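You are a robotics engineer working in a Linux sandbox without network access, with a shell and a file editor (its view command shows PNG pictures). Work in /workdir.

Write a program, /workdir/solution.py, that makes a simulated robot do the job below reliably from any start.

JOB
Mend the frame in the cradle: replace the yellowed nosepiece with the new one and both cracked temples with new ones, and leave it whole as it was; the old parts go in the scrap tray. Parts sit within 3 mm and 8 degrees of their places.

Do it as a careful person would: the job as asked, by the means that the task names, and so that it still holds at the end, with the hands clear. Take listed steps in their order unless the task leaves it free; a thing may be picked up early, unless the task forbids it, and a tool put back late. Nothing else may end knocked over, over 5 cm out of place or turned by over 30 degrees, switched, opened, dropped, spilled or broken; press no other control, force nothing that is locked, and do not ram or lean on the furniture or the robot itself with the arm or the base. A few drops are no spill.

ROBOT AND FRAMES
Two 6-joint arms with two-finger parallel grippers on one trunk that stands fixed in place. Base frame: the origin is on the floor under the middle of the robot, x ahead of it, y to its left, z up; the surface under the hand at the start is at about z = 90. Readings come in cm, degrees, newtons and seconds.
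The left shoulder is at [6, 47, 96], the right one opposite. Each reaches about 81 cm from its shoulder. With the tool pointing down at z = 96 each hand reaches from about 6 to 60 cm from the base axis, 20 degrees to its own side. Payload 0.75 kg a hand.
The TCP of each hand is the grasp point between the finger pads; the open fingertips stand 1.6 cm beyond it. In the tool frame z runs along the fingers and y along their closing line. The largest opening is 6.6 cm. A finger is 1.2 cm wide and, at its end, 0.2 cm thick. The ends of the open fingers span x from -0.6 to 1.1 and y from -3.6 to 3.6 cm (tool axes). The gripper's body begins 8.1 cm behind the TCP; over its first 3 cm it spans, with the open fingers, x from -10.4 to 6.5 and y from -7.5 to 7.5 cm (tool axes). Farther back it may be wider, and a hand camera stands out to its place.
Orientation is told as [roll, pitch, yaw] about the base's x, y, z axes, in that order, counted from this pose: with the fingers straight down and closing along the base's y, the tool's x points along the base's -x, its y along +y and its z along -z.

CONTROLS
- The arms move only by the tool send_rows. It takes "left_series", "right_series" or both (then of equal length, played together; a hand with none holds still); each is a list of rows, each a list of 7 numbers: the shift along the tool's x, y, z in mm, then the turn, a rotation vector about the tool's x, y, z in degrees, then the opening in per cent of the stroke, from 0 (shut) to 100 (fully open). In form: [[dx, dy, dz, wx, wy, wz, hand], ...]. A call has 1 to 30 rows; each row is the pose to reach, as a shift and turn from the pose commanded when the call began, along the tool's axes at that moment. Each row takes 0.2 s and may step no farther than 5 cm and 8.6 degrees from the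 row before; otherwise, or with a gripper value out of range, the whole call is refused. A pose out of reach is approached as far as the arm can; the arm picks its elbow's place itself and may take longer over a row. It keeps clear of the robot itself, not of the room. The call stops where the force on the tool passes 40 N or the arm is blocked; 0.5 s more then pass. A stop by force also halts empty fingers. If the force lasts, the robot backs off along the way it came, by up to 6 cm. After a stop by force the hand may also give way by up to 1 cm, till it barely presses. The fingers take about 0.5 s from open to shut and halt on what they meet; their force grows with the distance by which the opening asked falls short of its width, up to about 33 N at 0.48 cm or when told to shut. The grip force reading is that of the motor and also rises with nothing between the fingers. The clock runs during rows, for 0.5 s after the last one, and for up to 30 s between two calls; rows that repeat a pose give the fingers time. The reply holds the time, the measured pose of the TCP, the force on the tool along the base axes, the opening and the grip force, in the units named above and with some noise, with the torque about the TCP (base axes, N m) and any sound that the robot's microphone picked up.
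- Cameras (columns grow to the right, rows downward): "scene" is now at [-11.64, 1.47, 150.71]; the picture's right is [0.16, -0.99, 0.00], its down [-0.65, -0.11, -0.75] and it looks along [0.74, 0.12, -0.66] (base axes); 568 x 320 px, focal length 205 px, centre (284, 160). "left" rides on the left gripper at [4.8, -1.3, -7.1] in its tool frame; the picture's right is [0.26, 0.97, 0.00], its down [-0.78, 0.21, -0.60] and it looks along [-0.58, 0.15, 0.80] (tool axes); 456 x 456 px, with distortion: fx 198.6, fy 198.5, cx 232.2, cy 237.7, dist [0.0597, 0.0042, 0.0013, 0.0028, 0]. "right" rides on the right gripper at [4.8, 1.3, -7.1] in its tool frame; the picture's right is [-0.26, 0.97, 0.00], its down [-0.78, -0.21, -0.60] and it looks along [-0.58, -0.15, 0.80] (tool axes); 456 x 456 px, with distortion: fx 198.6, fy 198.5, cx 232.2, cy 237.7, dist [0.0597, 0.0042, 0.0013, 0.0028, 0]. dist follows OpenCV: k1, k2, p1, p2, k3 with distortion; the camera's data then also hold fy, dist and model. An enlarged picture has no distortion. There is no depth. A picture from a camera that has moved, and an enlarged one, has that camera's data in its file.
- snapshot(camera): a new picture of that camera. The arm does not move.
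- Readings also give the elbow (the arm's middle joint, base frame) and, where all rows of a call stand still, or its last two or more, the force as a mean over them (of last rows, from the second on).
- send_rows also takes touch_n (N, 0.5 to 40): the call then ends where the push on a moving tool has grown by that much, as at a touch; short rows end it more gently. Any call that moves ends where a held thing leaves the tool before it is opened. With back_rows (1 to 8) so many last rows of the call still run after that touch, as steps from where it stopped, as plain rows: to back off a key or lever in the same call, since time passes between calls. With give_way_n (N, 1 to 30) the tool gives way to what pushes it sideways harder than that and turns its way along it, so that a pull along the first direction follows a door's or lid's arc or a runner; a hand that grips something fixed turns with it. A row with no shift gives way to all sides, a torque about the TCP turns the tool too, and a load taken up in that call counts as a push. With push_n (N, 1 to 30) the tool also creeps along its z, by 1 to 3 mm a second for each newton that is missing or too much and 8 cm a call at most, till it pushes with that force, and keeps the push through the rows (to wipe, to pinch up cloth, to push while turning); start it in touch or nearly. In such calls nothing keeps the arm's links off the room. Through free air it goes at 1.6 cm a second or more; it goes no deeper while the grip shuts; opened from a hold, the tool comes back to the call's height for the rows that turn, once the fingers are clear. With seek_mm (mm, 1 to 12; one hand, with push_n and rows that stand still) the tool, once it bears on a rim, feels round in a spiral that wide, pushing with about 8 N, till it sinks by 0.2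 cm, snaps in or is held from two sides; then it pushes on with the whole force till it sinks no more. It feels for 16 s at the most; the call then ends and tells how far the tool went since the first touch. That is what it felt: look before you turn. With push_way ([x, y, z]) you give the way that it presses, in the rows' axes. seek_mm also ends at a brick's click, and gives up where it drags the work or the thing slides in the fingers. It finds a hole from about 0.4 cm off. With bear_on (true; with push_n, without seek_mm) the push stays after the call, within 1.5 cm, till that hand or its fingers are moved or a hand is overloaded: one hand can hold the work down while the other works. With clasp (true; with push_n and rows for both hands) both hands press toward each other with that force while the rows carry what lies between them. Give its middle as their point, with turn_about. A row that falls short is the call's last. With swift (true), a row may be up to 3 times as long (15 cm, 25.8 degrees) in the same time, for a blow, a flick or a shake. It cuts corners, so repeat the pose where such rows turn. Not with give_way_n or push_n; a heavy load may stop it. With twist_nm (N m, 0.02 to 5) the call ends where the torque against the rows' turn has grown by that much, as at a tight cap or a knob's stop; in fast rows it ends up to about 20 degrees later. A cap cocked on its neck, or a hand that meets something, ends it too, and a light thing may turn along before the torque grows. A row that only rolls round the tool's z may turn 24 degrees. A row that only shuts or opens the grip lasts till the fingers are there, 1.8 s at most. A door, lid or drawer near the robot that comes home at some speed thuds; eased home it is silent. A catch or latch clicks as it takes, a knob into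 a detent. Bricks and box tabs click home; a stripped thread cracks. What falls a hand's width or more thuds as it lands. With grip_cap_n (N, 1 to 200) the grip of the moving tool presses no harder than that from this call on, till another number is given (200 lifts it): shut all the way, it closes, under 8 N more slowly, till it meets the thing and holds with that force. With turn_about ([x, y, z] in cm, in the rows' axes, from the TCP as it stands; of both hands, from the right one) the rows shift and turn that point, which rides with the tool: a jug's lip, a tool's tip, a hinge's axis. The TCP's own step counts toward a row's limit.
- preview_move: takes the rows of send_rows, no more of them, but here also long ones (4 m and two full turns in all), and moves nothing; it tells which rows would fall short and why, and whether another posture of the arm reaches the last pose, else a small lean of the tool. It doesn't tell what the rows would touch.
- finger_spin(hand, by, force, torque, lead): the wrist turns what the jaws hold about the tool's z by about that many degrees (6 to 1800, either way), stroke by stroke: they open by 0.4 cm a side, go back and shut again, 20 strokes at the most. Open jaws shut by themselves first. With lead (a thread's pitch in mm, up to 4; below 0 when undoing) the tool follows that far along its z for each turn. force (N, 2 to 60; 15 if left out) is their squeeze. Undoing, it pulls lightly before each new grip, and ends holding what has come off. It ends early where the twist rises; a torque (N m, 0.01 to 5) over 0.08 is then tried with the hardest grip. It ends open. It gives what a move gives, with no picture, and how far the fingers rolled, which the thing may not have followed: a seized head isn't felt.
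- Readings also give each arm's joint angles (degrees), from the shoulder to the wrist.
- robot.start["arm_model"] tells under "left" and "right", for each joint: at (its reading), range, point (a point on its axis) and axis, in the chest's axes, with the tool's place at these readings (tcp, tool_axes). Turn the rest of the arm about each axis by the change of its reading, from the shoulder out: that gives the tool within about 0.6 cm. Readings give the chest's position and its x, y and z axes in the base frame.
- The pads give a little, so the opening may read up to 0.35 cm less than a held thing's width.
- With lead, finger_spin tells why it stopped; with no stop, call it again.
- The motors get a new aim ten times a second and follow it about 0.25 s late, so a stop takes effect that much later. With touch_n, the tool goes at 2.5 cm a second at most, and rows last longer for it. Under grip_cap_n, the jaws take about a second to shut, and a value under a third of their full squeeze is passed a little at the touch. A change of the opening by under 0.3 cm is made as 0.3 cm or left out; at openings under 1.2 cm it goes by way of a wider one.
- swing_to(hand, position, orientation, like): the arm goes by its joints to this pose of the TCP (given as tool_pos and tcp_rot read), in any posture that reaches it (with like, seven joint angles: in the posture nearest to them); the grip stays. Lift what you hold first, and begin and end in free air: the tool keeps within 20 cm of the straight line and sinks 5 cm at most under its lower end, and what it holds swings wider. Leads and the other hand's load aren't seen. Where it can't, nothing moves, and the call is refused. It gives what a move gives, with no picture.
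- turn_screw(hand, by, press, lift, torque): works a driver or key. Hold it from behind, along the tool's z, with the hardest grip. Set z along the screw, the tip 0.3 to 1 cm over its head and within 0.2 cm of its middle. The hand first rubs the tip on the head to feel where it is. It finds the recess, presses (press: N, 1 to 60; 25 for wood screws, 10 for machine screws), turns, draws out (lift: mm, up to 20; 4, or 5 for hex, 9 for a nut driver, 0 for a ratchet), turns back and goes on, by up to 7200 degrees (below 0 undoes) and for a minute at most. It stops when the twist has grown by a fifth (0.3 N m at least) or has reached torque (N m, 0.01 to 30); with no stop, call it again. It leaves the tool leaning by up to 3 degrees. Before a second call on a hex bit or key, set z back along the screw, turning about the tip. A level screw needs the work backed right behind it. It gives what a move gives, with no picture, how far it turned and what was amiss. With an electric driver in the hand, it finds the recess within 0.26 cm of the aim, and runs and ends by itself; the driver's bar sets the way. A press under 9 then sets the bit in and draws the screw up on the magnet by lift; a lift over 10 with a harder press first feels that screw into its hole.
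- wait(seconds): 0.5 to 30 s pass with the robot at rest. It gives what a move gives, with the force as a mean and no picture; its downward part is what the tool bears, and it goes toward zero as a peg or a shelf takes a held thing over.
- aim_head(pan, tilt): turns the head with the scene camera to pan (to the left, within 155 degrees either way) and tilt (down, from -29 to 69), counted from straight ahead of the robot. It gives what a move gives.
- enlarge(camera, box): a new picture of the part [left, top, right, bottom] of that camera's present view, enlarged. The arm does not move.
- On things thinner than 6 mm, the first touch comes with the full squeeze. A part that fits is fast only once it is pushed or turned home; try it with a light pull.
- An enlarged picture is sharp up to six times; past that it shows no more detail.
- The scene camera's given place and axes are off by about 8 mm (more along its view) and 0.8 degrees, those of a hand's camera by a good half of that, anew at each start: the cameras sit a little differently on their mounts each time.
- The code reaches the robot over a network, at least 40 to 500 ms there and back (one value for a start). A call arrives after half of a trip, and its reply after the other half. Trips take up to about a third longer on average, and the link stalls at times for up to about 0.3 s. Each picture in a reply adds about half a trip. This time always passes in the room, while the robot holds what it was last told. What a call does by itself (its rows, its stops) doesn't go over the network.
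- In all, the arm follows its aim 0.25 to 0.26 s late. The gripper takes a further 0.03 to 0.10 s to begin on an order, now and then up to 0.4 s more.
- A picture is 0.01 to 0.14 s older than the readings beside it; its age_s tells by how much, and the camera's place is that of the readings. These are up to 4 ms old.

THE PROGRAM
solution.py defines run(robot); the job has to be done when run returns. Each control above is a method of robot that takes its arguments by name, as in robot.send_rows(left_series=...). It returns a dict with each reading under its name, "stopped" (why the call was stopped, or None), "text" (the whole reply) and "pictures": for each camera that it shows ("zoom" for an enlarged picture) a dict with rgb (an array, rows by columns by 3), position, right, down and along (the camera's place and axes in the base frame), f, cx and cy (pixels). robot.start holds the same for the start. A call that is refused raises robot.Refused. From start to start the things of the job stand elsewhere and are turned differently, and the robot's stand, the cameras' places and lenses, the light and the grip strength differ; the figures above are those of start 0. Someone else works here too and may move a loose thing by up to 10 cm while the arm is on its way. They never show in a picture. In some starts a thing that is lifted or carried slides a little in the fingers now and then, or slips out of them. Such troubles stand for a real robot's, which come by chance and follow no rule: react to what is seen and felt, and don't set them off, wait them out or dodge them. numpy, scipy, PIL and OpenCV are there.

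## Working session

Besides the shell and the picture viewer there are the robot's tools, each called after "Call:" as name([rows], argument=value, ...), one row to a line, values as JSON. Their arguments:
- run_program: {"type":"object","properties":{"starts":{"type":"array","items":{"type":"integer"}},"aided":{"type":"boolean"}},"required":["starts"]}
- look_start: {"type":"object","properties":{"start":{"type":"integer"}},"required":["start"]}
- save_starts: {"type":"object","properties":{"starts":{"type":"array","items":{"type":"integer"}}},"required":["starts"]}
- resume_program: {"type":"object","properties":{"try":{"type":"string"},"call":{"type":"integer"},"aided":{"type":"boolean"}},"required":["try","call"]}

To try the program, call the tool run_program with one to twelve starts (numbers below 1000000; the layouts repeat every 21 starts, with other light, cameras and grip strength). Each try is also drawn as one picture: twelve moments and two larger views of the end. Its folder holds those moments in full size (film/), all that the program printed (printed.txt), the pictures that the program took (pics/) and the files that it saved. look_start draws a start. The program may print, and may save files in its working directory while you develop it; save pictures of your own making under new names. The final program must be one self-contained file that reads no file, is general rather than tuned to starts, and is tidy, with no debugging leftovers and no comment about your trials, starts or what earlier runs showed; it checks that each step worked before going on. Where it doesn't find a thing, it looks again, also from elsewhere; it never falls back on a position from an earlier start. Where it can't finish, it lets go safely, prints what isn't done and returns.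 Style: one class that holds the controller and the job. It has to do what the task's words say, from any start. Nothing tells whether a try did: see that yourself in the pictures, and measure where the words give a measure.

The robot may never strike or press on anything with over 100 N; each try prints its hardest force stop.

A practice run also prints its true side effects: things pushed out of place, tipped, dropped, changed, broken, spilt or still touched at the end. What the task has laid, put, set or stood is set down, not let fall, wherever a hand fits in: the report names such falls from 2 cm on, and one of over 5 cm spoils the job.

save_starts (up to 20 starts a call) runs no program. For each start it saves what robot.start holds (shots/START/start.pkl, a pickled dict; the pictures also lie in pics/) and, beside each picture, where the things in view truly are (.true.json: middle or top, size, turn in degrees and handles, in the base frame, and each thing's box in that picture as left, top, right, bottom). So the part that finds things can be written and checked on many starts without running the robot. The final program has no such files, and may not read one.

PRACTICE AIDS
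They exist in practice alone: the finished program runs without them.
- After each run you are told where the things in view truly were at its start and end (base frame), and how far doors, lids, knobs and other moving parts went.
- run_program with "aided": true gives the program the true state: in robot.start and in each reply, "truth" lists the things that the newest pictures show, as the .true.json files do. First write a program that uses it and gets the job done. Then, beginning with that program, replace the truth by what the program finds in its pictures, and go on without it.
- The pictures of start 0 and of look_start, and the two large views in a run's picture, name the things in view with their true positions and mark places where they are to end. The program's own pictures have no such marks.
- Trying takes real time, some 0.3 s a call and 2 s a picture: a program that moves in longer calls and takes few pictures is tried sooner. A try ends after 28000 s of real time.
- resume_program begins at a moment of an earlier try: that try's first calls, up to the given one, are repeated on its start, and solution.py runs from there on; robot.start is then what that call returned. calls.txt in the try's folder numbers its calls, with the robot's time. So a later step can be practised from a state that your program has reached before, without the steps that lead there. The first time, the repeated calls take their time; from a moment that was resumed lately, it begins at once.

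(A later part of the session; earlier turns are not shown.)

```bash
cd /workdir; cat src/d_core.py
```

```text
# ------------------------------------------------------------------------------- the job


class Mender:
    """The controller and the job.  A step that goes wrong raises RuntimeError and is tried again."""

    def __init__(self, robot):
        self.robot = robot
        self.now = dict(robot.start)
        self.lenses = dict(robot.start["pictures"])
        self.sounds = ""
        self.left, self.right = self.arms = [arm_model(name) for name in ("left", "right")]
        for arm, other in zip(self.arms, self.arms[::-1]):
            arm.other, arm.believed = other, arm_model(arm.name)
            arm.doubt = np.diag(np.square([1.5, 1, 1.2, 3, 2, 2, 1, 1, 0.3]))   # of errors and shoulder
            arm.checked_at = self.joints(arm)       # joint angles at the last measurement
            arm.mount = np.eye(4)                   # error of the camera's place in the hand
            arm.slack = SLACK.copy()
            arm.lead = np.zeros(6)                  # how far each joint's command is ahead
            arm.opening = STROKE
            arm.load = None                         # the part in the hand
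        self.frame, self.tray, self.board = spectacle_frame(), scrap_tray(), spares_board()
        self.old = [temple("cracked left temple", "pale blue", "left"),
                    temple("cracked right temple", "pale blue", "right"), nosepiece("yellowed nosepiece", "yellow")]
        self.new = [nosepiece("new nosepiece", "white"),
                    temple("new right temple", "blue", "right"), temple("new left temple", "blue", "left")]
        self.parts = self.old + self.new
        for part, place in zip(self.parts, ("seat", "seat", "seat", "bench", "board", "board")):
            part.place, part.scrap = place, place == "seat"
        self.bench = Bag(name="bench", at=shift(BENCH * Z), bulk=[span(15, 100, -90, 90, -10, 0)])
        self.clutter = Bag(name="clutter", at=shift(BENCH * Z), bulk=[span(24, 100, -90, 90, 0, 16)])

    # ---- readings

    def call(self, control, **arguments):
        reply = getattr(self.robot, control)(**arguments)
        self.now.update(reply)
        self.sounds += "".join(line for line in reply["text"].splitlines() if line.startswith("heard"))
        for arm in self.arms:
            if arm.load and self.gap(arm) < EMPTY:
                part = self.unload(arm, "bench")
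                over_tray = (np.abs(put(inv(self.tray.at) @ part.at, part.middle)) < TRAY_INSIDE.max(0))[:2].all()
                if over_tray and part.scrap:
                    part.place = "tray"
                part.at, arm.lead = None, np.zeros(6) if reply.get("stopped") else arm.lead
                raise RuntimeError(f"the {part.name} slipped out of the {arm.name} hand")
        return reply

    def reading(self, arm):
        R = Rotation.from_euler("xyz", self.now[arm.name + "_tcp_rot"], degrees=True).as_matrix()
        return pose(R @ FINGERS_DOWN, self.now[arm.name + "_tool_pos"])

    def joints(self, arm):
        return joints_for(arm.believed, self.reading(arm))

    def hand(self, arm):
        return hand_at(arm, self.joints(arm))

    def gap(self, arm):
        return self.now[arm.name + "_finger_gap"]

    def held(self, arm):
        """The pose of the part in a hand."""
        return self.hand(arm) @ arm.load.in_hand

    def load(self, arm, part):
        """Count a part as held; a temple squares up between the pads."""
        part.in_hand = inv(self.hand(arm)) @ part.at
        if not part.top:
            part.in_hand = part.in_hand @ pose(about(Z, (heading(part.in_hand[1]) + 45) % 90 - 45))
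        arm.load, part.at, part.place, part.handled, part.not_at = part, None, "hand", True, []

    def unload(self, arm, place):
        part = arm.load
        part.at, part.place, arm.load = self.held(arm), place, None
        return part

    def seat(self, part):
        return self.frame.at @ SEATS[part.seat]

    # ---- motion

    def send(self, arm, steps, **options):
        """Rows to poses that are given in the axes of the hand's last command."""
        share = float(100 * arm.opening / STROKE)
        rows = [[*map(float, T[:3, 3] * 10), *map(float, angle(T)), share] for T in steps]
        return self.call("send_rows", **{arm.name + "_series": rows}, **options)

    def command(self, arm, aims, **options):
        """Command these joint angles in turn; tells whether nothing stopped them."""
        last = self.joints(arm) + arm.lead
        aims = np.concatenate([self.between(arm, a, b, 1.3) for a, b in zip([last, *aims], aims)])
        for rows in np.array_split(aims, (len(aims) + 29) // 30):
            steps, last = inv(hand_at(arm.believed, last)) @ hand_at(arm.believed, rows), rows[-1]
            if self.send(arm, steps, **options)["stopped"]:
                arm.lead = np.zeros(6)
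                return False
            arm.lead = last - self.joints(arm)
        return True

    def play(self, arm, path, free=True, **options):
        """Follow joint angles, commanding each joint ahead by its dead band, which free moves learn."""
        for part in np.array_split(path, (len(path) + 26) // 27):
            begin, before = self.joints(arm), arm.lead
            lead, anchor, aims = before, begin, []
            for q in part:
                moves = np.abs(q - anchor) > (0.04, 0.04, 0.05, 0.1, 0.1, 0.1)
                lead = np.where(moves, np.sign(q - anchor) * arm.slack, lead)
                anchor = np.where(moves, q, anchor)
                aims.append(anchor + lead)
            if not self.command(arm, aims, **options):
                return False
            end = self.joints(arm)
            went = (end - begin) * np.sign(lead) > 0.15
            if free and np.abs(end - begin).max() < 12:
                short = np.clip((anchor - end) * np.sign(lead), -0.5, 0.5)
                turned = went & (lead * before < -0.8 * arm.slack ** 2)
                arm.slack = np.clip(arm.slack + 0.15 * turned * short, 0.4 * SLACK, 2 * SLACK)
            arm.lead = np.clip(np.where(went, lead * 2, arm.lead), -arm.slack, arm.slack)
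        return True

    def line(self, arm, goal, step=1.5, **options):
        """Move straight to a pose."""
        T = self.hand(arm)
        way, swing = goal[:3, 3] - T[:3, 3], angle(goal @ inv(T))
        t = np.linspace(0, 1, int(max(length(way) / step, length(swing) / 4)) + 2)[1:, None]
        poses = pose(turn(t * swing) @ T[:3, :3], T[:3, 3] + t * way)
        return self.play(arm, joints_for(arm, poses), **options)

    def settle(self, arm, goal, within, tries=2):
        """Move straight to a pose and correct until the fingertips are there."""
        for _ in range(tries):
            if not self.line(arm, goal):
                raise RuntimeError(f"the {arm.name} hand was stopped on its way")
            miss = length(put(self.hand(arm), FINGERTIP) - put(goal, FINGERTIP))
            if miss < within:
                return
        if miss > within + 0.5:
            raise RuntimeError(f"the {arm.name} hand doesn't get to its place")

    def reach_with(self, arm, joints, point, goal):
        """The change of some joints that takes a point of the hand nearest to the goal, and their levers."""
        here = put(self.hand(arm), point)
        lever = levers(arm, self.joints(arm), here)[:3] * joints
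        return np.linalg.solve(lever.T @ lever + 0.001 * np.eye(6), lever.T @ (goal - here)), lever

    def trim(self, arm, point, goal, within, later=0):
        """Correct sideways with the wrist while the big joints rest, since their jerks are the larger.

        What the joints in later can do is left for them.
        """
        self.command(arm, [self.joints(arm) + arm.lead * WRIST_JOINTS])
        self.misses = []  #DEV
        for _ in range(8):
            arm.lead *= WRIST_JOINTS
            change, lever = self.reach_with(arm, WRIST_JOINTS + later, point, goal)
            self.misses.append(length(lever[:2] @ (change * WRIST_JOINTS)))  #DEV
            if length(lever[:2] @ (change * WRIST_JOINTS)) < within:
                return
            self.play(arm, [self.joints(arm) + change * WRIST_JOINTS])

    def descend(self, arm, T, beyond):
        """Go down to a pose or a touch; the joints' friction alone can pass for a light one."""
        for touch in 4, 8:
            if put(self.hand(arm), FINGERTIP)[2] > put(T, FINGERTIP)[2] + 0.25:
                self.line(arm, shift(-beyond * Z) @ T, 0.4, free=False, touch_n=touch)

    def bear(self, arm, goal, point, force, rows=2):
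        """Hold a pose and wind the joints up so that a point exerts the force."""
        q, begin = joints_for(arm, goal), self.joints(arm) + arm.lead
        wind = np.degrees(force @ levers(arm, q, put(goal, point))[:3]) / STIFFNESS
        return self.command(arm, np.linspace(begin, q + wind, rows + 1)[1:])

    def fingers(self, arm, opening):
        if opening != arm.opening:
            arm.opening = opening
            self.send(arm, [np.eye(4)] * 2)

    # ---- keeping clear

    def body(self, arm, opening=None):
        """The boxes of a hand, of its fingertips and of its load, in the hand's axes."""
        opening = self.gap(arm) if opening is None else opening
        load = placed(arm.load.in_hand, arm.load.bulk) if arm.load else []
        return hand_shape(arm, opening) + fingertip_shape(opening) + load

    def bulk(self, arm, T=None, opening=None):
        """The boxes of a hand and its forearm in the room."""
        forearm, T = links_at(arm, self.joints(arm) if T is None else joints_for(arm, T))
        return placed(T, self.body(arm, opening)) + [put(forearm, FOREARM_SHAPE)]

    def room(self, *without):
        return boxes_of(others([self.bench, self.clutter, self.frame, self.tray, self.board, *self.parts], without))

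    def gaps(self, arm, q, body, room):
        """The clearance of the hand and its forearm at each row of joint angles."""
        forearm, T = links_at(arm, q)
        axis = put(forearm, np.outer(np.arange(0, FOREARM + 1, 3), Z))
        return np.minimum(clearance(body, T, room), distance(axis, room) - 3.5)

    def free_space(self, arm, poses, body, room, moves=()):
        """The clearance at each pose; -inf where it, or a move from it, is out of reach."""
        gaps = np.full(len(poses), -np.inf)
        if len(poses):
            good = np.min([reserve(arm, shift(move) @ poses) for move in (0 * Z, *moves)], 0) > 1
            if good.any():
                gaps[good] = self.gaps(arm, joints_for(arm, poses[good]), solid(body), solid(room))
        return gaps

    def between(self, arm, a, b, pace=1):
        """Joint angles from a to b in steps that make good rows."""
        T = hand_at(arm, np.linspace(a, b, 9))
        way = length(np.diff(T[:, :3, 3], axis=0)).max()
        swing = max(length(angle(U @ inv(V))) for U, V in zip(T[1:], T))
        return np.linspace(a, b, int(8 / pace * max(way / 2.8, swing / 6, np.abs(b - a).max() / 64)) + 2)[1:]

    def route(self, arm, goal, margin, sideways):
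        """Joint angles of a way to the goal that keeps the margin, except near its ends."""
        body, room = solid(self.body(arm)), solid(self.room() + self.bulk(arm.other))
        ends = np.array([self.joints(arm), joints_for(arm, goal)])
        poses, tight = hand_at(arm, ends), self.gaps(arm, ends, body, room)
        known = {}

        def free(a, b):
            if (*a, *b) not in known:
                q = np.linspace(a, b, 2 * len(self.between(arm, a, b)) + 1)
                away = length(hand_at(arm, q)[:, None, :3, 3] - poses[:, :3, 3])
                need = np.minimum((tight - 0.2 + 0.04 * margin * away).min(1), margin)
                known[(*a, *b)] = (self.gaps(arm, q, body, room) >= need).all()
            return known[(*a, *b)]

        stops = []
        for q, T in zip(ends, poses):
            inward = (arm.shoulder - T[:3, 3]) * (1, 1, 0) / length(arm.shoulder - T[:3, 3])
            aside = [0 * Z, 9 * inward] + [sideways * v for v in (X, -X, Y, -Y) if sideways]
            near = np.array([shift(up * Z - back * T[:3, 2] + way) @ T
                             for up, back, way in product((0, 5, 11, 19), (0, 5, 11), aside)])[1:]
            stops.append([q, *joints_for(arm, near[reserve(arm, near) > -3])])
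        ways = [np.array([ends[0], a, b, ends[1]]) for a, b in product(*stops)]
        for way in sorted(ways, key=lambda w: length(np.diff(w, axis=0) * (3, 3, 2, 1, 1, 0.5)).sum()):
            if free(*way[:2]) and free(*way[2:]) and free(*way[1:3]):
                return np.concatenate([self.between(arm, a, b) for a, b in zip(way, way[1:])])
        return None

    def travel(self, arm, goal):
        """Go to a pose in free air round everything that is known."""
        for margin, sideways in (3.5, 0), (2.2, 0), (2.2, 4), (1.2, 2):
            path = self.route(arm, goal, margin, sideways)
            if path is not None:
                if not self.play(arm, path):
                    raise RuntimeError(f"the {arm.name} arm was stopped on its way")
                return
        raise RuntimeError(f"the {arm.name} arm has no free way")

    def park(self, *arms):
        """Take the hands out of the way and out of the head's view."""
        for arm in arms:
            T = pose(pointing(-45 * arm.side, 10), (26, 38 * arm.side, BENCH + 28))
            if length(self.hand(arm)[:3, 3] - T[:3, 3]) > 6:
                self.travel(arm, T)
```

```bash
cd /workdir; sed -n 88,128p src/b_shapes.py; cat src/e_see.py
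```

```text
                block((-1.22, 0, 11.61), (0.86, 0.42, 3.55), bevel, about(Y, -32.5)),
                span(-0.3, 0.3, -0.15, 0.15, -0.61, 0.2, bevel / 2)]

    marks = [(0, 0, z) for z in (-0.6, 1, 2.5, 7, 10)] + [(-2.2, 0, 13.2)]
    height, yaw, skew, tilt, spin = grid((3.5, 4.5, 6, 8), range(0, 360, 90), (0, -12, 12), range(30, 96, 8), (0, 180))
    by_edges = yaw % 180 > 0
    grips = tips_at(np.outer(height, Z), pointing(yaw + skew, tilt, spin), np.where(by_edges, 0.65, 0.85))
    y, way, yaw, slope, roll = grid((-2, 0, 2), (0, 180), (-15, 0, 15), (75, 90, 105), range(0, 360, 30))
    middle = np.array([-0.7, 0, 6.5])
    scrapped = pose(about(Z, way + yaw) @ about(Y, slope) @ about(Z, roll), np.outer(y, Y)) @ shift(-middle)
    return thing(name, colour, pieces(0.08), pieces(0), marks, range(0, 360, 10), resting(pieces(0), about(X, 90), about(X, -90)),
                 seat=seat, peg=0.6, top=None, near_peg=np.array(marks[:3]), middle=middle, opening=2.2, grips=grips, scrapped=scrapped,
                 grip_cost=0.03 * height + 0.03 * np.abs(skew) + 0.004 * np.abs(tilt - 65),
                 fit_cost=np.where((skew == 0) & (spin == 0), 0.1 * height + 1.4 * by_edges, np.inf))


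def nosepiece(name, colour):
    """A nosepiece, gripped across its wings or from the end of a wing to the back of its bar."""
    def pieces(bevel):
        wing = block((-0.625, 0.754, 0.6), (2.1, 0.45, 1.02), 0.87 * bevel, about(Z, -13))
        return [span(-0.4, 0.4, -0.81, 0.81, 0, 1.12, bevel), *both_sides([wing]),
                span(-0.135, 0.135, -0.29, 0.29, -0.49, 0.1)]

    marks = [(0, 0, -0.5), *np.concatenate(both_sides([np.array([(0.3, 0.7, 1.1), (-1.6, 1, 1.1), (-1.6, 1, 0.1)])]))]
    yaw, tilt, bank, spin = grid((0, 180), (*range(0, 65, 8), 120, 135, 150), (0, -10, 10), (0, 180))
    across = tips_at(np.array([-0.55, 0, 0.6]), about(X, bank) @ pointing(yaw, tilt, spin), 0.35)
    grip_cost, fit_cost = 0.004 * tilt + 0.04 * np.abs(bank), np.where(tilt < 90, 0.03 * np.abs(bank), np.inf)
    side, skew, tilt, bank, spin = grid((1, -1), (0, 13, 24), range(0, 65, 8), (0, -10, 10, 20), (0, 180))
    along = tips_at(np.c_[0 * side - 0.62, -0.72 * side, 0 * side + 0.6],
                    about(Y, bank) @ pointing(side * (90 + skew), tilt, spin), 0.35)
    grip_cost = np.r_[grip_cost, 0.3 + 0.004 * tilt + 0.025 * np.abs(bank) + 0.01 * np.abs(skew - 10)]
    x, y, yaw, slope, roll = grid((-4, 0, 4), (-2, 0, 2), range(0, 360, 30), (-30, 0, 30), (-40, 0, 40))
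    middle = np.array([-0.6, 0, 0.5])
    scrapped = pose(about(Z, yaw) @ about(Y, slope) @ about(X, roll), np.c_[x, y, 0 * x]) @ shift(-middle)
    rests = resting(pieces(0.12), *(about(Y, pitch) @ about(X, roll) for pitch, roll in (
        (-20, 0), (90, 0), (5, 41), (5, -41), (11, 90), (11, -90), (-90, 0), (0, 180))))
    return thing(name, colour, pieces(0.22), pieces(0), marks, range(0, 360, 15), rests,
                 seat="nose", peg=0.5, top=NOSE_TOP, near_peg=np.array(marks), middle=middle, opening=3.2, grips=np.r_[across, along], scrapped=scrapped,
                 grip_cost=grip_cost, fit_cost=np.r_[fit_cost, np.full(len(along), np.inf)])



    # ---- seeing

    def enlarge(self, camera, uv, border):
        size = np.array(self.lenses[camera]["rgb"].shape[1::-1])
        low, high = np.clip(uv.min(0), 0, size), np.clip(uv.max(0), 0, size)
        half = size / 2 * np.clip(((high - low + 2 * border) / size).max(), 1 / 6, 1)
        middle = np.clip((low + high) / 2, half, size - half)
        box = [int(v) for v in np.r_[middle - half, middle + half]]
        return self.call("enlarge", camera=camera, box=box)["pictures"]["zoom"]

    def look(self, arm, points, border=14):
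        """An enlarged picture that takes in the points, from a hand or (with None) from the head."""
        if arm is None:
            view = view_of(self.enlarge("scene", pixels(view_of(self.lenses["scene"]), points), border / 2))
            view.hide, view.from_head = self.bulk(self.left) + self.bulk(self.right), True
            return view
        lens, T = self.lenses[arm.name], self.hand(arm)
        local = put(inv(T @ arm.mount @ arm.camera), points)
        uv = local[:, :2] / np.maximum(local[:, 2:], 0.5)
        uv = uv * (1 + lens["dist"][0] * np.minimum((uv * uv).sum(1, keepdims=True), 3))
        picture = self.enlarge(arm.name, uv * lens["f"] + (lens["cx"], lens["cy"]), border)
        view = view_of(picture, T @ arm.mount @ inv(self.reading(arm)))
        view.hide = self.screens(arm) + self.bulk(arm.other)[:9]
        return view

    def screens(self, arm):
        """The boxes of the fingers, which stand in their camera's way."""
        return self.bulk(arm)[:2] + self.bulk(arm)[7:9]

    def cargo(self, arm):
        return placed(self.held(arm), arm.load.bulk) if arm.load else []

    def in_sight(self, arm, poses, points, screens, opening=None):
        """For each pose of a hand, which of the points its camera sees past the screens."""
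        camera, own = arm.mount @ arm.camera, self.body(arm, opening)
        local = put(inv(poses @ camera), points)
        return ((np.abs(local[..., :2]) < 0.98 * local[..., 2:]).all(-1)
                & ~blocked(camera[:3, 3], put(inv(poses), points), solid(own[:3] + own[7:9]))
                & ~blocked((poses @ camera)[:, None, :3, 3], points, solid(screens)))

    def watching(self, arm, point, R, far):
        """The hand's pose that shows a point from that far, clear of the fingers."""
        ahead = arm.camera[:3, 3] + np.multiply.outer(far, [-0.2, 0.08 * arm.side, 0.976])
        return pose(R, point) @ shift(-ahead)

    def small_things(self, *without):
        """The boxes of the parts, loose, fitted or held."""
        return boxes_of(others(self.parts, without)) + self.cargo(self.left) + self.cargo(self.right)

    def accounted_for(self, *without):
        """The boxes and shapes of all that is known to stand on the bench."""
        things = others([self.frame, self.tray, self.board], without)
        return boxes_of(things) + boxes_of(things, "shape") + self.small_things(*without)

    # ---- measuring the hands

    def calibrate(self, arm):
        """Measure where the camera sits from the open fingers in its picture."""
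        T, shape = self.hand(arm), fingertip_shape(self.gap(arm))
        view = self.look(arm, put(T, [FINGERTIP + 3.3 * Y, FINGERTIP - 3.3 * Y]), 45)
        view.hide, view.T = [], inv(T) @ view.T
        trials = near_and_far(view, np.eye(4), FINGERTIP, (0,), np.arange(0.8, 1.21, 0.025))
        rough = slide(shape, trials, view, "black", view.f / 5)[0]
        seen = fit(shape, shift(put(rough, FINGERTIP) - FINGERTIP), [view], "black",
                   (1, 1, 1, 0.3, 0.3, 0.3), prior=np.eye(4), pivot=view.T[:3, 3])
        if seen.share > 0.5:
            arm.mount = inv(seen.T) @ arm.mount
        return seen.share > 0.5

    def learn(self, arm, true_hand, point, noise):
        """Kalman step for the arm's errors, from its pose as measured against a point of the work."""
        q = self.joints(arm)
        drift = np.minimum(0.03 + 0.01 * np.abs(q - arm.checked_at).max(), 0.35)
        doubt = arm.doubt + np.diag(np.square([0.3 * drift] + [drift] * 5 + [0.05] * 3))
        H = np.c_[levers(arm, q, point), np.eye(6, 3)]
        noise = noise + np.diag(np.square([0.015, 0.015, 0.015, 0.15, 0.3, 0.15]))
        gain = doubt @ H.T @ np.linalg.inv(H @ doubt @ H.T + noise)
        change = np.zeros(9)
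        for _ in range(3):
            move = true_hand @ inv(self.hand(arm))
            step = gain @ (np.r_[put(move, point) - point, angle(move)] + H @ change) - change
            arm.error, arm.shoulder, change = arm.error + step[:6], arm.shoulder + step[6:], change + step
        arm.doubt, arm.checked_at = doubt - gain @ H @ doubt, q

    def frame_in_sight(self, arm, poses, screens):
        points = put(self.frame.at, self.frame.marks)
        return self.in_sight(arm, poses, points, self.room(self.bench, self.frame) + screens)

    def locate(self, arm, rough=True):
        """Measure the hand against the frame; returns the corrected view, or None."""
        frame, move = self.frame, np.eye(4)
        seen = self.frame_in_sight(arm, self.hand(arm)[None], self.bulk(arm.other))[0]
        marks = frame.marks[seen] if seen.sum() > 5 else frame.marks
        view = self.look(arm, put(frame.at, marks), 30 if rough else 14)
        eye, middle, own = view.T, put(frame.at, marks.mean(0)), self.screens(arm) + self.cargo(arm)
        ridges = [ridge for ridge, out in CRADLE_RIDGES if (put(inv(frame.at), eye[:3, 3]) - ridge[0]) @ out > 0]
        world = self.bulk(arm.other)[:-1] + boxes_of(self.parts) + placed(frame.at, ridges)
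        for spread in (None, (2, 2, 2, 6, 6, 6), (1, 1, 1, 3, 3, 3)) if rough else [(0.4, 0.4, 0.4, 1, 1, 1)]:
            view.T, view.hide = move @ eye, placed(move, own) + world
            seen = (fit(frame.shape, frame.at, [view], "blue", spread, pivot=marks.mean(0)) if spread else
                    Bag(T=slide(frame.shape, near_and_far(view, frame.at, middle), view, "blue", view.f / 5)[0]))
            move = frame.at @ inv(seen.T) @ move
        if seen.share < 0.55 or seen.count < 80:
            return None
        self.learn(arm, move @ self.hand(arm), middle, seen.doubt)
        view.T, view.hide = move @ eye, self.screens(arm) + self.bulk(arm.other)[:9]
        return view

    def take_bearings(self, arm, near):
        """Measure the hand against the frame in a posture like the one it is about to work in."""
        back, up, aside, pitch = grid((3, 6, 9, 13), (0, 2.5, 6), (0, -4, 4), (0, -15, 15))
        R = near[:3, :3] @ about(Y, pitch)
        poses = pose(R, near[:3, 3] - back[:, None] * R[..., 2] + np.outer(up, Z) + aside[:, None] * R[..., 1])
        gaps = self.free_space(arm, poses, self.body(arm), self.room() + self.bulk(arm.other))
        shown = self.frame_in_sight(arm, poses, self.bulk(arm.other)).mean(1)
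        merit = (np.minimum(shown, 0.7) + 0.1 * np.minimum(gaps, 3)
                 - 0.008 * length(poses[:, :3, 3] - near[:3, 3]) - 0.004 * np.abs(pitch))
        for T in spread_out(poses, np.where(gaps > 1.2, merit, -np.inf), 4):
            self.travel(arm, T)
            if self.locate(arm):
                return
        raise RuntimeError(f"the {arm.name} hand's camera doesn't find the frame")

    def first_bearings(self, arm):
        """Measure the hand against the frame from so high up that its unknown error does no harm."""
        yaw, tilt, far = grid(range(-90, 91, 15), range(0, 61, 10), (28, 33))
        poses = self.watching(arm, put(self.frame.at, LENS_TOP * Z), pointing(yaw, tilt), far)
        gaps = self.free_space(arm, poses, self.body(arm), self.room() + self.bulk(arm.other))
        shown = self.frame_in_sight(arm, poses, self.bulk(arm.other)).mean(1)
        merit = shown + 0.2 * np.minimum(gaps, 6) - 0.01 * far - 0.02 * np.maximum(15 - reserve(arm, poses), 0)
        for T in spread_out(poses, np.where(gaps > 3.5, merit, -np.inf), 4):
            self.travel(arm, T)
            if self.locate(arm):
                return
        raise RuntimeError(f"the {arm.name} hand's camera doesn't find the frame")

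    # ---- finding things

    def note(self, thing, seen):
        """Take over the pose of a thing, and of the parts that it carries, if it was seen well."""
        if seen.share < thing.sure or seen.count < 15:
            return False
        thing.at, thing.rest = seen.T, getattr(seen, "rest", thing.rest)
        for part in self.parts:
            if part.place == "seat" and thing is self.frame:
                part.at = self.seat(part)
            if part.place == "board" and thing is self.board:
                part.at = thing.at @ HOLDERS[part.seat]
        return True

    def close_up(self, arm, thing, points):
        view = self.look(arm, points)
        view.hide += self.small_things(thing)
        return view

    def recognise(self, arm, thing, reach=0):
        """Look whether a thing is where it was, or within reach of there."""
        points = put(thing.at, thing.marks)
        view = self.close_up(arm, thing, np.concatenate([points + reach * way for way in (X, -X, Y, -Y)]))
        return self.note(thing, match(view, thing, points.mean(0), reach) if reach
                         else refit(view, thing, thing.rest, thing.at, 0.5))

    def scan(self, arm, thing, points):
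        """Look for a thing wherever its colour shows between the points."""
        view = self.look(arm, points, 0)
        view.hide += self.accounted_for(thing)
        radius = length(thing.marks - thing.marks.mean(0)).max()
        best = Bag(share=0, count=0)
        for middle in islice(blobs(view, thing.colour, radius, points), 8):
            if arm is None and any(length(middle - place) < 2 for place in thing.not_at):
                continue
            view = self.close_up(arm, thing, middle + (radius + 1) * np.array([X, -X, Y, -Y]))
            best = max(best, match(view, thing, middle, 1 + radius / 2), key=worth)
            if best.share > thing.sure + 0.15:
                break
        return self.note(thing, best)

    def work_place(self):
        """The corners of the part of the bench where things are looked for."""
        x, y, z = grid((-1, 1), (-1, 1), (BENCH,))
        if self.frame.at is None:
            return np.c_[42 + 18 * x, 45 * y, z]
        return np.c_[16 * x - 2, 31 * y, 0 * z] + self.frame.at[:3, 3]

    def overviews(self, arm, points, far):
        """Poses from which a hand's camera looks steeply down on the points, the best first."""
        yaw, tilt, spin, far = grid(range(-150, 181, 30), range(0, 51, 10), (0, 180), (far, 1.3 * far, 1.7 * far))
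        poses = self.watching(arm, points.mean(0), pointing(yaw, tilt, spin), far)
        gaps = self.free_space(arm, poses, self.body(arm), self.room() + self.bulk(arm.other))
        poses, gaps = poses[gaps > 1.5], gaps[gaps > 1.5]
        sight = (poses @ arm.camera)[:, :3, 3] - points.mean(0)
        screens = [box for box in self.room(self.bench) if distance(points[None], solid([box]))[0] > 0.2]
        shown = self.in_sight(arm, poses, points, screens).mean(1)
        return spread_out(poses, 2 * shown + 2 * sight[:, 2] / length(sight) - 0.02 * length(sight)
                          + 0.1 * np.minimum(gaps, 4) - 0.002 * np.abs(joints_for(arm, poses) - self.joints(arm)).max(1), 3)

    def search(self, thing):
        """Look for a thing all over the work place: from the head, then from the hands."""
        self.park(*self.arms)
        thing.at = None
        if self.scan(None, thing, self.work_place()):
            return
        for y, x in product((0, -12, 12, -24, 24), (7, -7)):
            points = self.frame.at[:3, 3] + np.c_[grid((x - 8, x + 8), (y - 8, y + 8), (0,)).T]
            arm = self.nearest_arm(points.mean(0))
            self.park(arm.other)
            for T in self.overviews(arm, points, 24)[:1]:
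                self.travel(arm, T)
                if self.scan(arm, thing, points):
                    return
        raise RuntimeError(f"the {thing.name} isn't found")

    def inspect(self, arm, thing):
        """Measure a thing from close by with the hand that is to take from it."""
        self.park(arm.other)
        points = put(thing.at, thing.marks)
        for T in self.overviews(arm, points, 13 + length(points - points.mean(0)).max()):
            self.travel(arm, T)
            if self.recognise(arm, thing, 1.5):
                return True
            if self.scan(arm, thing, points.mean(0) + 12 * np.array([X, -X, Y, -Y])):
                return False
        thing.not_at.append(points.mean(0))
        self.search(thing)
        return False

    def shows(self, part, region):
        """Whether the head, or else a hand, sees some of a part's colour within convex pieces."""
        def seen_by(arm):
            view = self.look(arm, points, 20)
            pixel = (length(points.mean(0) - view.T[:3, 3]) / view.f) ** 2
            self.area = pixel * (mask(view, part.colour) * cover(view, region)).sum()  #DEV
            return pixel * (mask(view, part.colour) * cover(view, region)).sum() > 0.25

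        points = np.concatenate(region)
        self.park(*self.arms)
        if seen_by(None):
            return True
        arm = self.nearest_arm(points.mean(0))
        for T in self.overviews(arm, points, 22):
            self.travel(arm, T)
            if seen_by(arm):
                return True
        return False

    def survey(self):
        """Get to know the cameras, the arms and the bench."""
        known = [self.calibrate(arm) for arm in self.arms]
        self.park(*self.arms)
        for tilt in 50, 40, 58:
            self.call("aim_head", pan=0, tilt=tilt)
            self.lenses["scene"] = self.call("snapshot", camera="scene")["pictures"]["scene"]
            if all(thing.at is not None or self.scan(None, thing, self.work_place())
                   for thing in (self.frame, self.board, self.tray)):
                break
        if self.frame.at is None:
            raise RuntimeError("the frame isn't found")
        self.scan(None, self.new[0], self.work_place())
        self.map_clutter()
        for arm, calibrated in zip(self.arms, known):
            if not calibrated and not self.calibrate(arm):
                raise RuntimeError(f"the {arm.name} hand's camera doesn't find its fingers")
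            self.first_bearings(arm)
            self.park(arm)
        for thing in self.board, self.tray:
            if thing.at is None:
                self.search(thing)

    def map_clutter(self):
        """Box in whatever else lies behind the cradle, and keep out of the back of the bench."""
        x, y, _ = self.frame.at[:3, 3]
        view = self.look(None, np.c_[grid((x + 5, x + 24), (y - 40, y + 40), (BENCH,)).T], 0)
        view.hide += self.accounted_for()
        self.clutter.bulk = [span(x + 24, 100, -90, 90, 0, 30)]
        for colour in "red", "blue", "black":
            for patch in patches(view, colour):
                low, high = patch.min(0), patch.max(0)
                shadow = colour == "black" and min(cv2.minAreaRect(patch[:, :2].astype("f4"))[1]) < 3
                if x + 6 < low[0] < x + 22 and low[1] < y + 45 and high[1] > y - 35 and not shadow:
                    self.clutter.bulk.append(span(low[0] - 0.3, high[0], low[1], high[1], 0, 5))
```

```bash
cd /workdir; cat src/f_plan.py
```

```text
    # ---- choosing poses

    def clear_at(self, arm, poses, opening, near, moves=(2.5 * Z,)):
        """The clearance at poses where the fingertips are meant to come close to the things in near."""
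        hand, tips = hand_shape(arm, opening), fingertip_shape(opening)
        gaps = self.free_space(arm, poses, hand + tips, self.room(self.bench, *near), moves)
        good = (gaps > 0) & (put(poses, np.concatenate(tips))[..., 2].min(1) > BENCH + 0.1)
        gaps[good] = np.minimum(gaps[good], 0.7 + self.free_space(arm, poses[good], hand, boxes_of([self.bench, *near])))
        return np.where(good, gaps, -np.inf)

    def merits(self, arm, part, at, which, near):
        """How good each of the chosen grips is with the part at that pose; -inf where it can't be had."""
        poses, merit = at @ part.grips[which], np.full(len(part.grips), -np.inf)
        near = [Bag(at=at, bulk=part.bulk), *near]
        stood, part.at = part.at, None
        gaps = self.clear_at(arm, poses, part.opening, near)
        good = gaps > 0.3
        gaps[good] = np.minimum(gaps[good], self.clear_at(arm, poses[good] @ STAND_OFF, part.opening, near, ()) - 0.3)
        part.at = stood
        merit[which] = np.where(gaps > 0.3, np.minimum(gaps, 2) - 0.04 * np.maximum(15 - reserve(arm, poses), 0), -np.inf)
        return merit

    def sweep(self, arm, T, part):
        """The boxes that a hand fills while it goes to a part and lifts it."""
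        return [box for U in (T, shift(3 * Z) @ T, shift(6 * Z) @ T, T @ STAND_OFF) for box in self.bulk(arm, U, part.opening)]

    def holds(self, arm, part, ways, sweep=None):
        """Ways to press the frame down while a part is pulled, rated, the best first.

        A way is a point on a lens, or in the middle for the nosepiece, and the hand's three angles.
        On the nosepiece the fingers lie flat and reach over its bar, or they would wedge in its wings;
        on a lens they stand on a corner, since it clings to their edge.
        """
        x, y, yaw, tilt, spin = ways
        nose = [other for other in others(self.parts, [part]) if other.seat == "nose" and other.place == "seat"]
        on_nose = np.abs(y) < 2
        points = np.c_[np.clip(x, -0.4, 0.8), np.clip(y, -4.4, 4.4), 0 * x + LENS_TOP]
        points[on_nose] = put(SEATS["nose"], NOSE_TOP * Z)
        edges = np.array([(-1.9, 0), (1.9, 0), (0, -6.7), (0, 6.7)])        # that the frame would tip over
        lever = ((length(edges) ** 2 - edges @ SEATS[part.seat][:2, 3])
                 / (length(edges) ** 2 - points[:, :2] @ edges.T)).max(1)
        points += on_nose[:, None] * (about(Z, yaw) @ (0.55, 0, -0.1))
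        poses = self.frame.at @ tips_on(points, pointing(yaw, tilt, spin))
        gaps = np.full(len(poses), -np.inf)
        for some, near in (~on_nose & (np.abs(poses[:, 2, 0]) > 0.5), []), (on_nose & (tilt > 50) & bool(nose), nose):
            some = some & (lever < 2.5) & (tilt < 71)
            gaps[some] = self.clear_at(arm, poses[some], 0, [self.frame, *near])
        if sweep:
            some = gaps > 0
            gaps[some] = np.minimum(gaps[some], 0.7 * self.free_space(arm, poses[some], self.body(arm, 0), sweep))
        merit = (np.minimum(gaps, 2) + 2 * np.minimum(gaps - 1.1, 0) - lever - 0.008 * tilt - 0.3 * on_nose
                 - 0.05 * np.maximum(12 - reserve(arm, poses), 0))
        return [Bag(way=ways[:, i], hold=poses[i], lever=lever[i], gap=gaps[i], merit=merit[i])
                for i in best_of(merit, len(merit))]

    def drop_pose(self, arm, part, in_hand, floor=None):
        """The hand's pose that lays the part lowest on a floor, or in the scrap tray, and its height there."""
        floor = self.tray.at @ shift(TRAY_FLOOR * Z) if floor is None else floor
        poses = floor @ part.scrapped @ inv(in_hand)
        body = hand_shape(arm, part.opening) + fingertip_shape(part.opening) + placed(in_hand, part.bulk)
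        poses = shift(np.outer(floor[2, 3] + 0.4 - put(poses, np.concatenate(body))[..., 2].min(1), Z)) @ poses
        for lift in 0, 0.7, 1.5:
            T = shift(lift * Z) @ poses
            gaps = self.free_space(arm, T, body, self.room(self.bench, part), (6 * Z,))
            height = put(T @ in_hand, [part.middle])[:, 0, 2] - floor[2, 3]
            cost = np.where(gaps > 1, height - 0.5 * np.minimum(gaps, 2.5), np.inf)
            if cost.min() < np.inf:
                return T[cost.argmin()], height[cost.argmin()]
        return None, np.inf

    def nearest_arm(self, point):
        return min(self.arms, key=lambda arm: length(arm.shoulder - point))

    def plan_pull(self, part):
        """The grip by which the hand near the tray pulls the part, and where the other one holds the frame."""
        arm, random = self.nearest_arm(self.tray.at[:3, 3]), np.random.default_rng(0)
        merit = self.merits(arm, part, part.at, slice(None), [self.frame]) - part.grip_cost

        def paired(grip, ways):
            holds = self.holds(arm.other, part, np.transpose(ways), self.sweep(arm, part.at @ part.grips[grip], part))
            return [Bag(arm=arm, grip=grip, ways=np.array([hold.way for hold in holds[:15]]),
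                        score=merit[grip] + best.merit, **vars(best)) for best in holds[:1]]

        ways = []
        for y in -4, -3.3, -2.4, 0, 2.4, 3.3, 4:
            holds = self.holds(arm.other, part, grid((0.4,), (y,), range(-90, 106, 15), range(67, 11, -9 if y else -4), range(0, 360, 30)))
            ways += [hold.way for hold in holds[:600:1 + min(len(holds), 600) // 120]]
        plans = [plan for grip in best_of(merit, 30 if ways else 0) for plan in paired(grip, ways)]
        best = Bag(score=-np.inf)
        for plan in sorted(plans, key=lambda plan: -plan.score)[:8]:
            for spread in 1, 0.7, 0.5, 0.3:
                scatter = spread * random.normal(size=(10, *plan.ways.shape)) * (0.3, 0.3, 7, 4, 12)
                plan, = paired(plan.grip, np.vstack([plan.ways, *(plan.ways + scatter)]))
            if plan.gap > 0.55 and plan.score > best.score:
                height = self.drop_pose(arm, part, inv(part.grips[plan.grip]))[1]
                plan.score -= 0.5 * max(height - 1.5, 0) if height < 4 else np.inf
                best = max(best, plan, key=lambda plan: plan.score)
        if best.score == -np.inf:
            raise RuntimeError(f"there is no way to pull the {part.name}")
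        return best

    def prospects(self, arm, part):
        """How good each grip is for taking the part to where it belongs."""
        if part.scrap:
            return np.full(len(part.grips), 2.0 if arm is self.nearest_arm(self.tray.at[:3, 3]) else -np.inf)
        merit = self.merits(arm, part, self.seat(part), part.fit_cost < np.inf, [self.frame]) - part.fit_cost
        good = merit > -np.inf
        poses, points = self.seat(part) @ part.grips[good], put(self.frame.at, self.frame.marks)
        shown = np.min([self.in_sight(arm, shift(up * Z) @ poses, points, boxes_of([self.clutter, *self.parts]), 1).mean(1)
                        for up in (0, 3)], 0)
        merit[good] -= np.where(shown > 0.2, 2 * np.maximum(0.6 - shown, 0), np.inf)
        return merit

    def free_spots(self, part, rest):
        """Poses in which a part can lie on the bench, well clear of everything."""
        x, y, yaw = grid((-8, 8), range(-12, 13, 4), range(0, 360, 30))
        spots = np.array([lying(part, rest, a, put(self.frame.at, (b, c, 0))) for a, b, c in zip(yaw, x, y)])
        return spots[clearance(solid(part.bulk), spots, solid(self.room(self.bench, part))) > 2]

    def plan_fetch(self, part):
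        """Which hand takes the part with which grip, and where it first lays it for a better grip, if it must."""
        picks = [self.merits(arm, part, part.at, slice(None), []) - part.grip_cost for arm in self.arms]
        ends = [self.prospects(arm, part) for arm in self.arms]
        plans = [Bag(arm=arm, grip=i, spot=None, score=pick[i] + end[i])
                 for arm, pick, end in zip(self.arms, picks, ends) for i in best_of(pick + end, 1)]
        for rest, good_enough in zip(part.rests, (2, -np.inf)):
            if part.place != "bench" or any(plan.score > good_enough for plan in plans):
                break
            for spot in self.free_spots(part, rest):
                onward = max((self.merits(arm, part, spot, best_of(end, 20), []) - part.grip_cost + end).max()
                             for arm, end in zip(self.arms, ends))
                for arm, pick in zip(self.arms, picks):
                    if onward - 1.5 > max([plan.score for plan in plans], default=-np.inf):
                        both = np.minimum(pick, self.merits(arm, part, spot, best_of(pick, 40), []) - part.grip_cost)
                        plans += [Bag(arm=arm, grip=i, spot=spot, score=onward + both[i] - 3.3) for i in best_of(both, 1)]
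        return max(plans, key=lambda plan: plan.score, default=Bag(score=-np.inf))

    def ease(self, first, second):
        """How well two spare parts can be fitted in this order."""
        score = self.plan_fetch(first).score
        stood, first.at = first.at, self.seat(first)
        score = min(score, self.plan_fetch(second).score)
        first.at = stood
        return score

    def plan_press(self, part):
        """The hand, and its pose, that sets the shut fingertips across the top of a part in its socket."""
        pitch, bank, yaw = grid(range(-50, 51, 10), range(-40, 41, 10), (-20, 0, 20, 160, 180, 200))
        poses = part.at @ tips_on((part.top + 0.15) * Z, about(Y, pitch) @ about(X, bank) @ pointing(yaw, 0))
        plans = []
        for arm in self.arms:
            gaps = self.clear_at(arm, poses, 0, [self.frame, part])
            merit = (np.minimum(gaps, 2) - 0.02 * np.abs(pitch) - 0.01 * np.abs(bank) - 0.01 * np.abs((yaw + 90) % 180 - 90)
                     - 0.05 * np.maximum(15 - reserve(arm, shift(2.5 * Z) @ poses), 0)
                     - 0.02 * length(poses[:, :3, 3] - self.hand(arm)[:3, 3]) - 0.002 * np.abs(joints_for(arm, poses) - self.joints(arm)).max(1))
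            plans += [(merit[i], arm, poses[i]) for i in best_of(np.where(gaps > 0.5, merit, -np.inf), 1)]
        if not plans:
            raise RuntimeError(f"there is no way to press the {part.name} home")
        return max(plans, key=lambda plan: plan[0])[1:]

    def lookouts(self, arm, T):
        """Poses from which the other hand sees the part go in, across this hand's line of sight."""
        part, other = arm.load, arm.other
        at = T @ part.in_hand
        yaw, tilt, spin, far = grid(range(-140, 141, 15), range(10, 61, 10), (0, -35, 35, 180), (14, 18, 23, 29))
        aim = 0.6 * put(at, part.middle / 3) + 0.4 * put(self.frame.at, LENS_TOP * Z)
        poses = self.watching(other, aim, pointing(yaw, tilt, spin), far)
        gaps = self.free_space(other, poses, self.body(other), self.room() + self.sweep(arm, T, part))
        poses, gaps = poses[gaps > 1.5], gaps[gaps > 1.5]
        screens = self.bulk(arm, T)[:9]
        frame_seen = self.frame_in_sight(other, poses, screens).mean(1)
        part_seen = self.in_sight(other, poses, put(at, part.near_peg), self.room(self.bench, self.frame) + screens)
        mine, theirs = at[:3, 3] - (T @ arm.camera)[:3, 3], at[:3, 3] - (poses @ other.camera)[:, :3, 3]
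        across = length(np.cross(mine / length(mine), theirs / length(theirs)[:, None]))
        return spread_out(poses, np.minimum(frame_seen, 0.7) + part_seen.mean(1) + 0.5 * part_seen[:, 0] + 1.5 * across
                          + 0.1 * np.minimum(gaps, 3.5) - 0.03 * length(theirs), 3)
```

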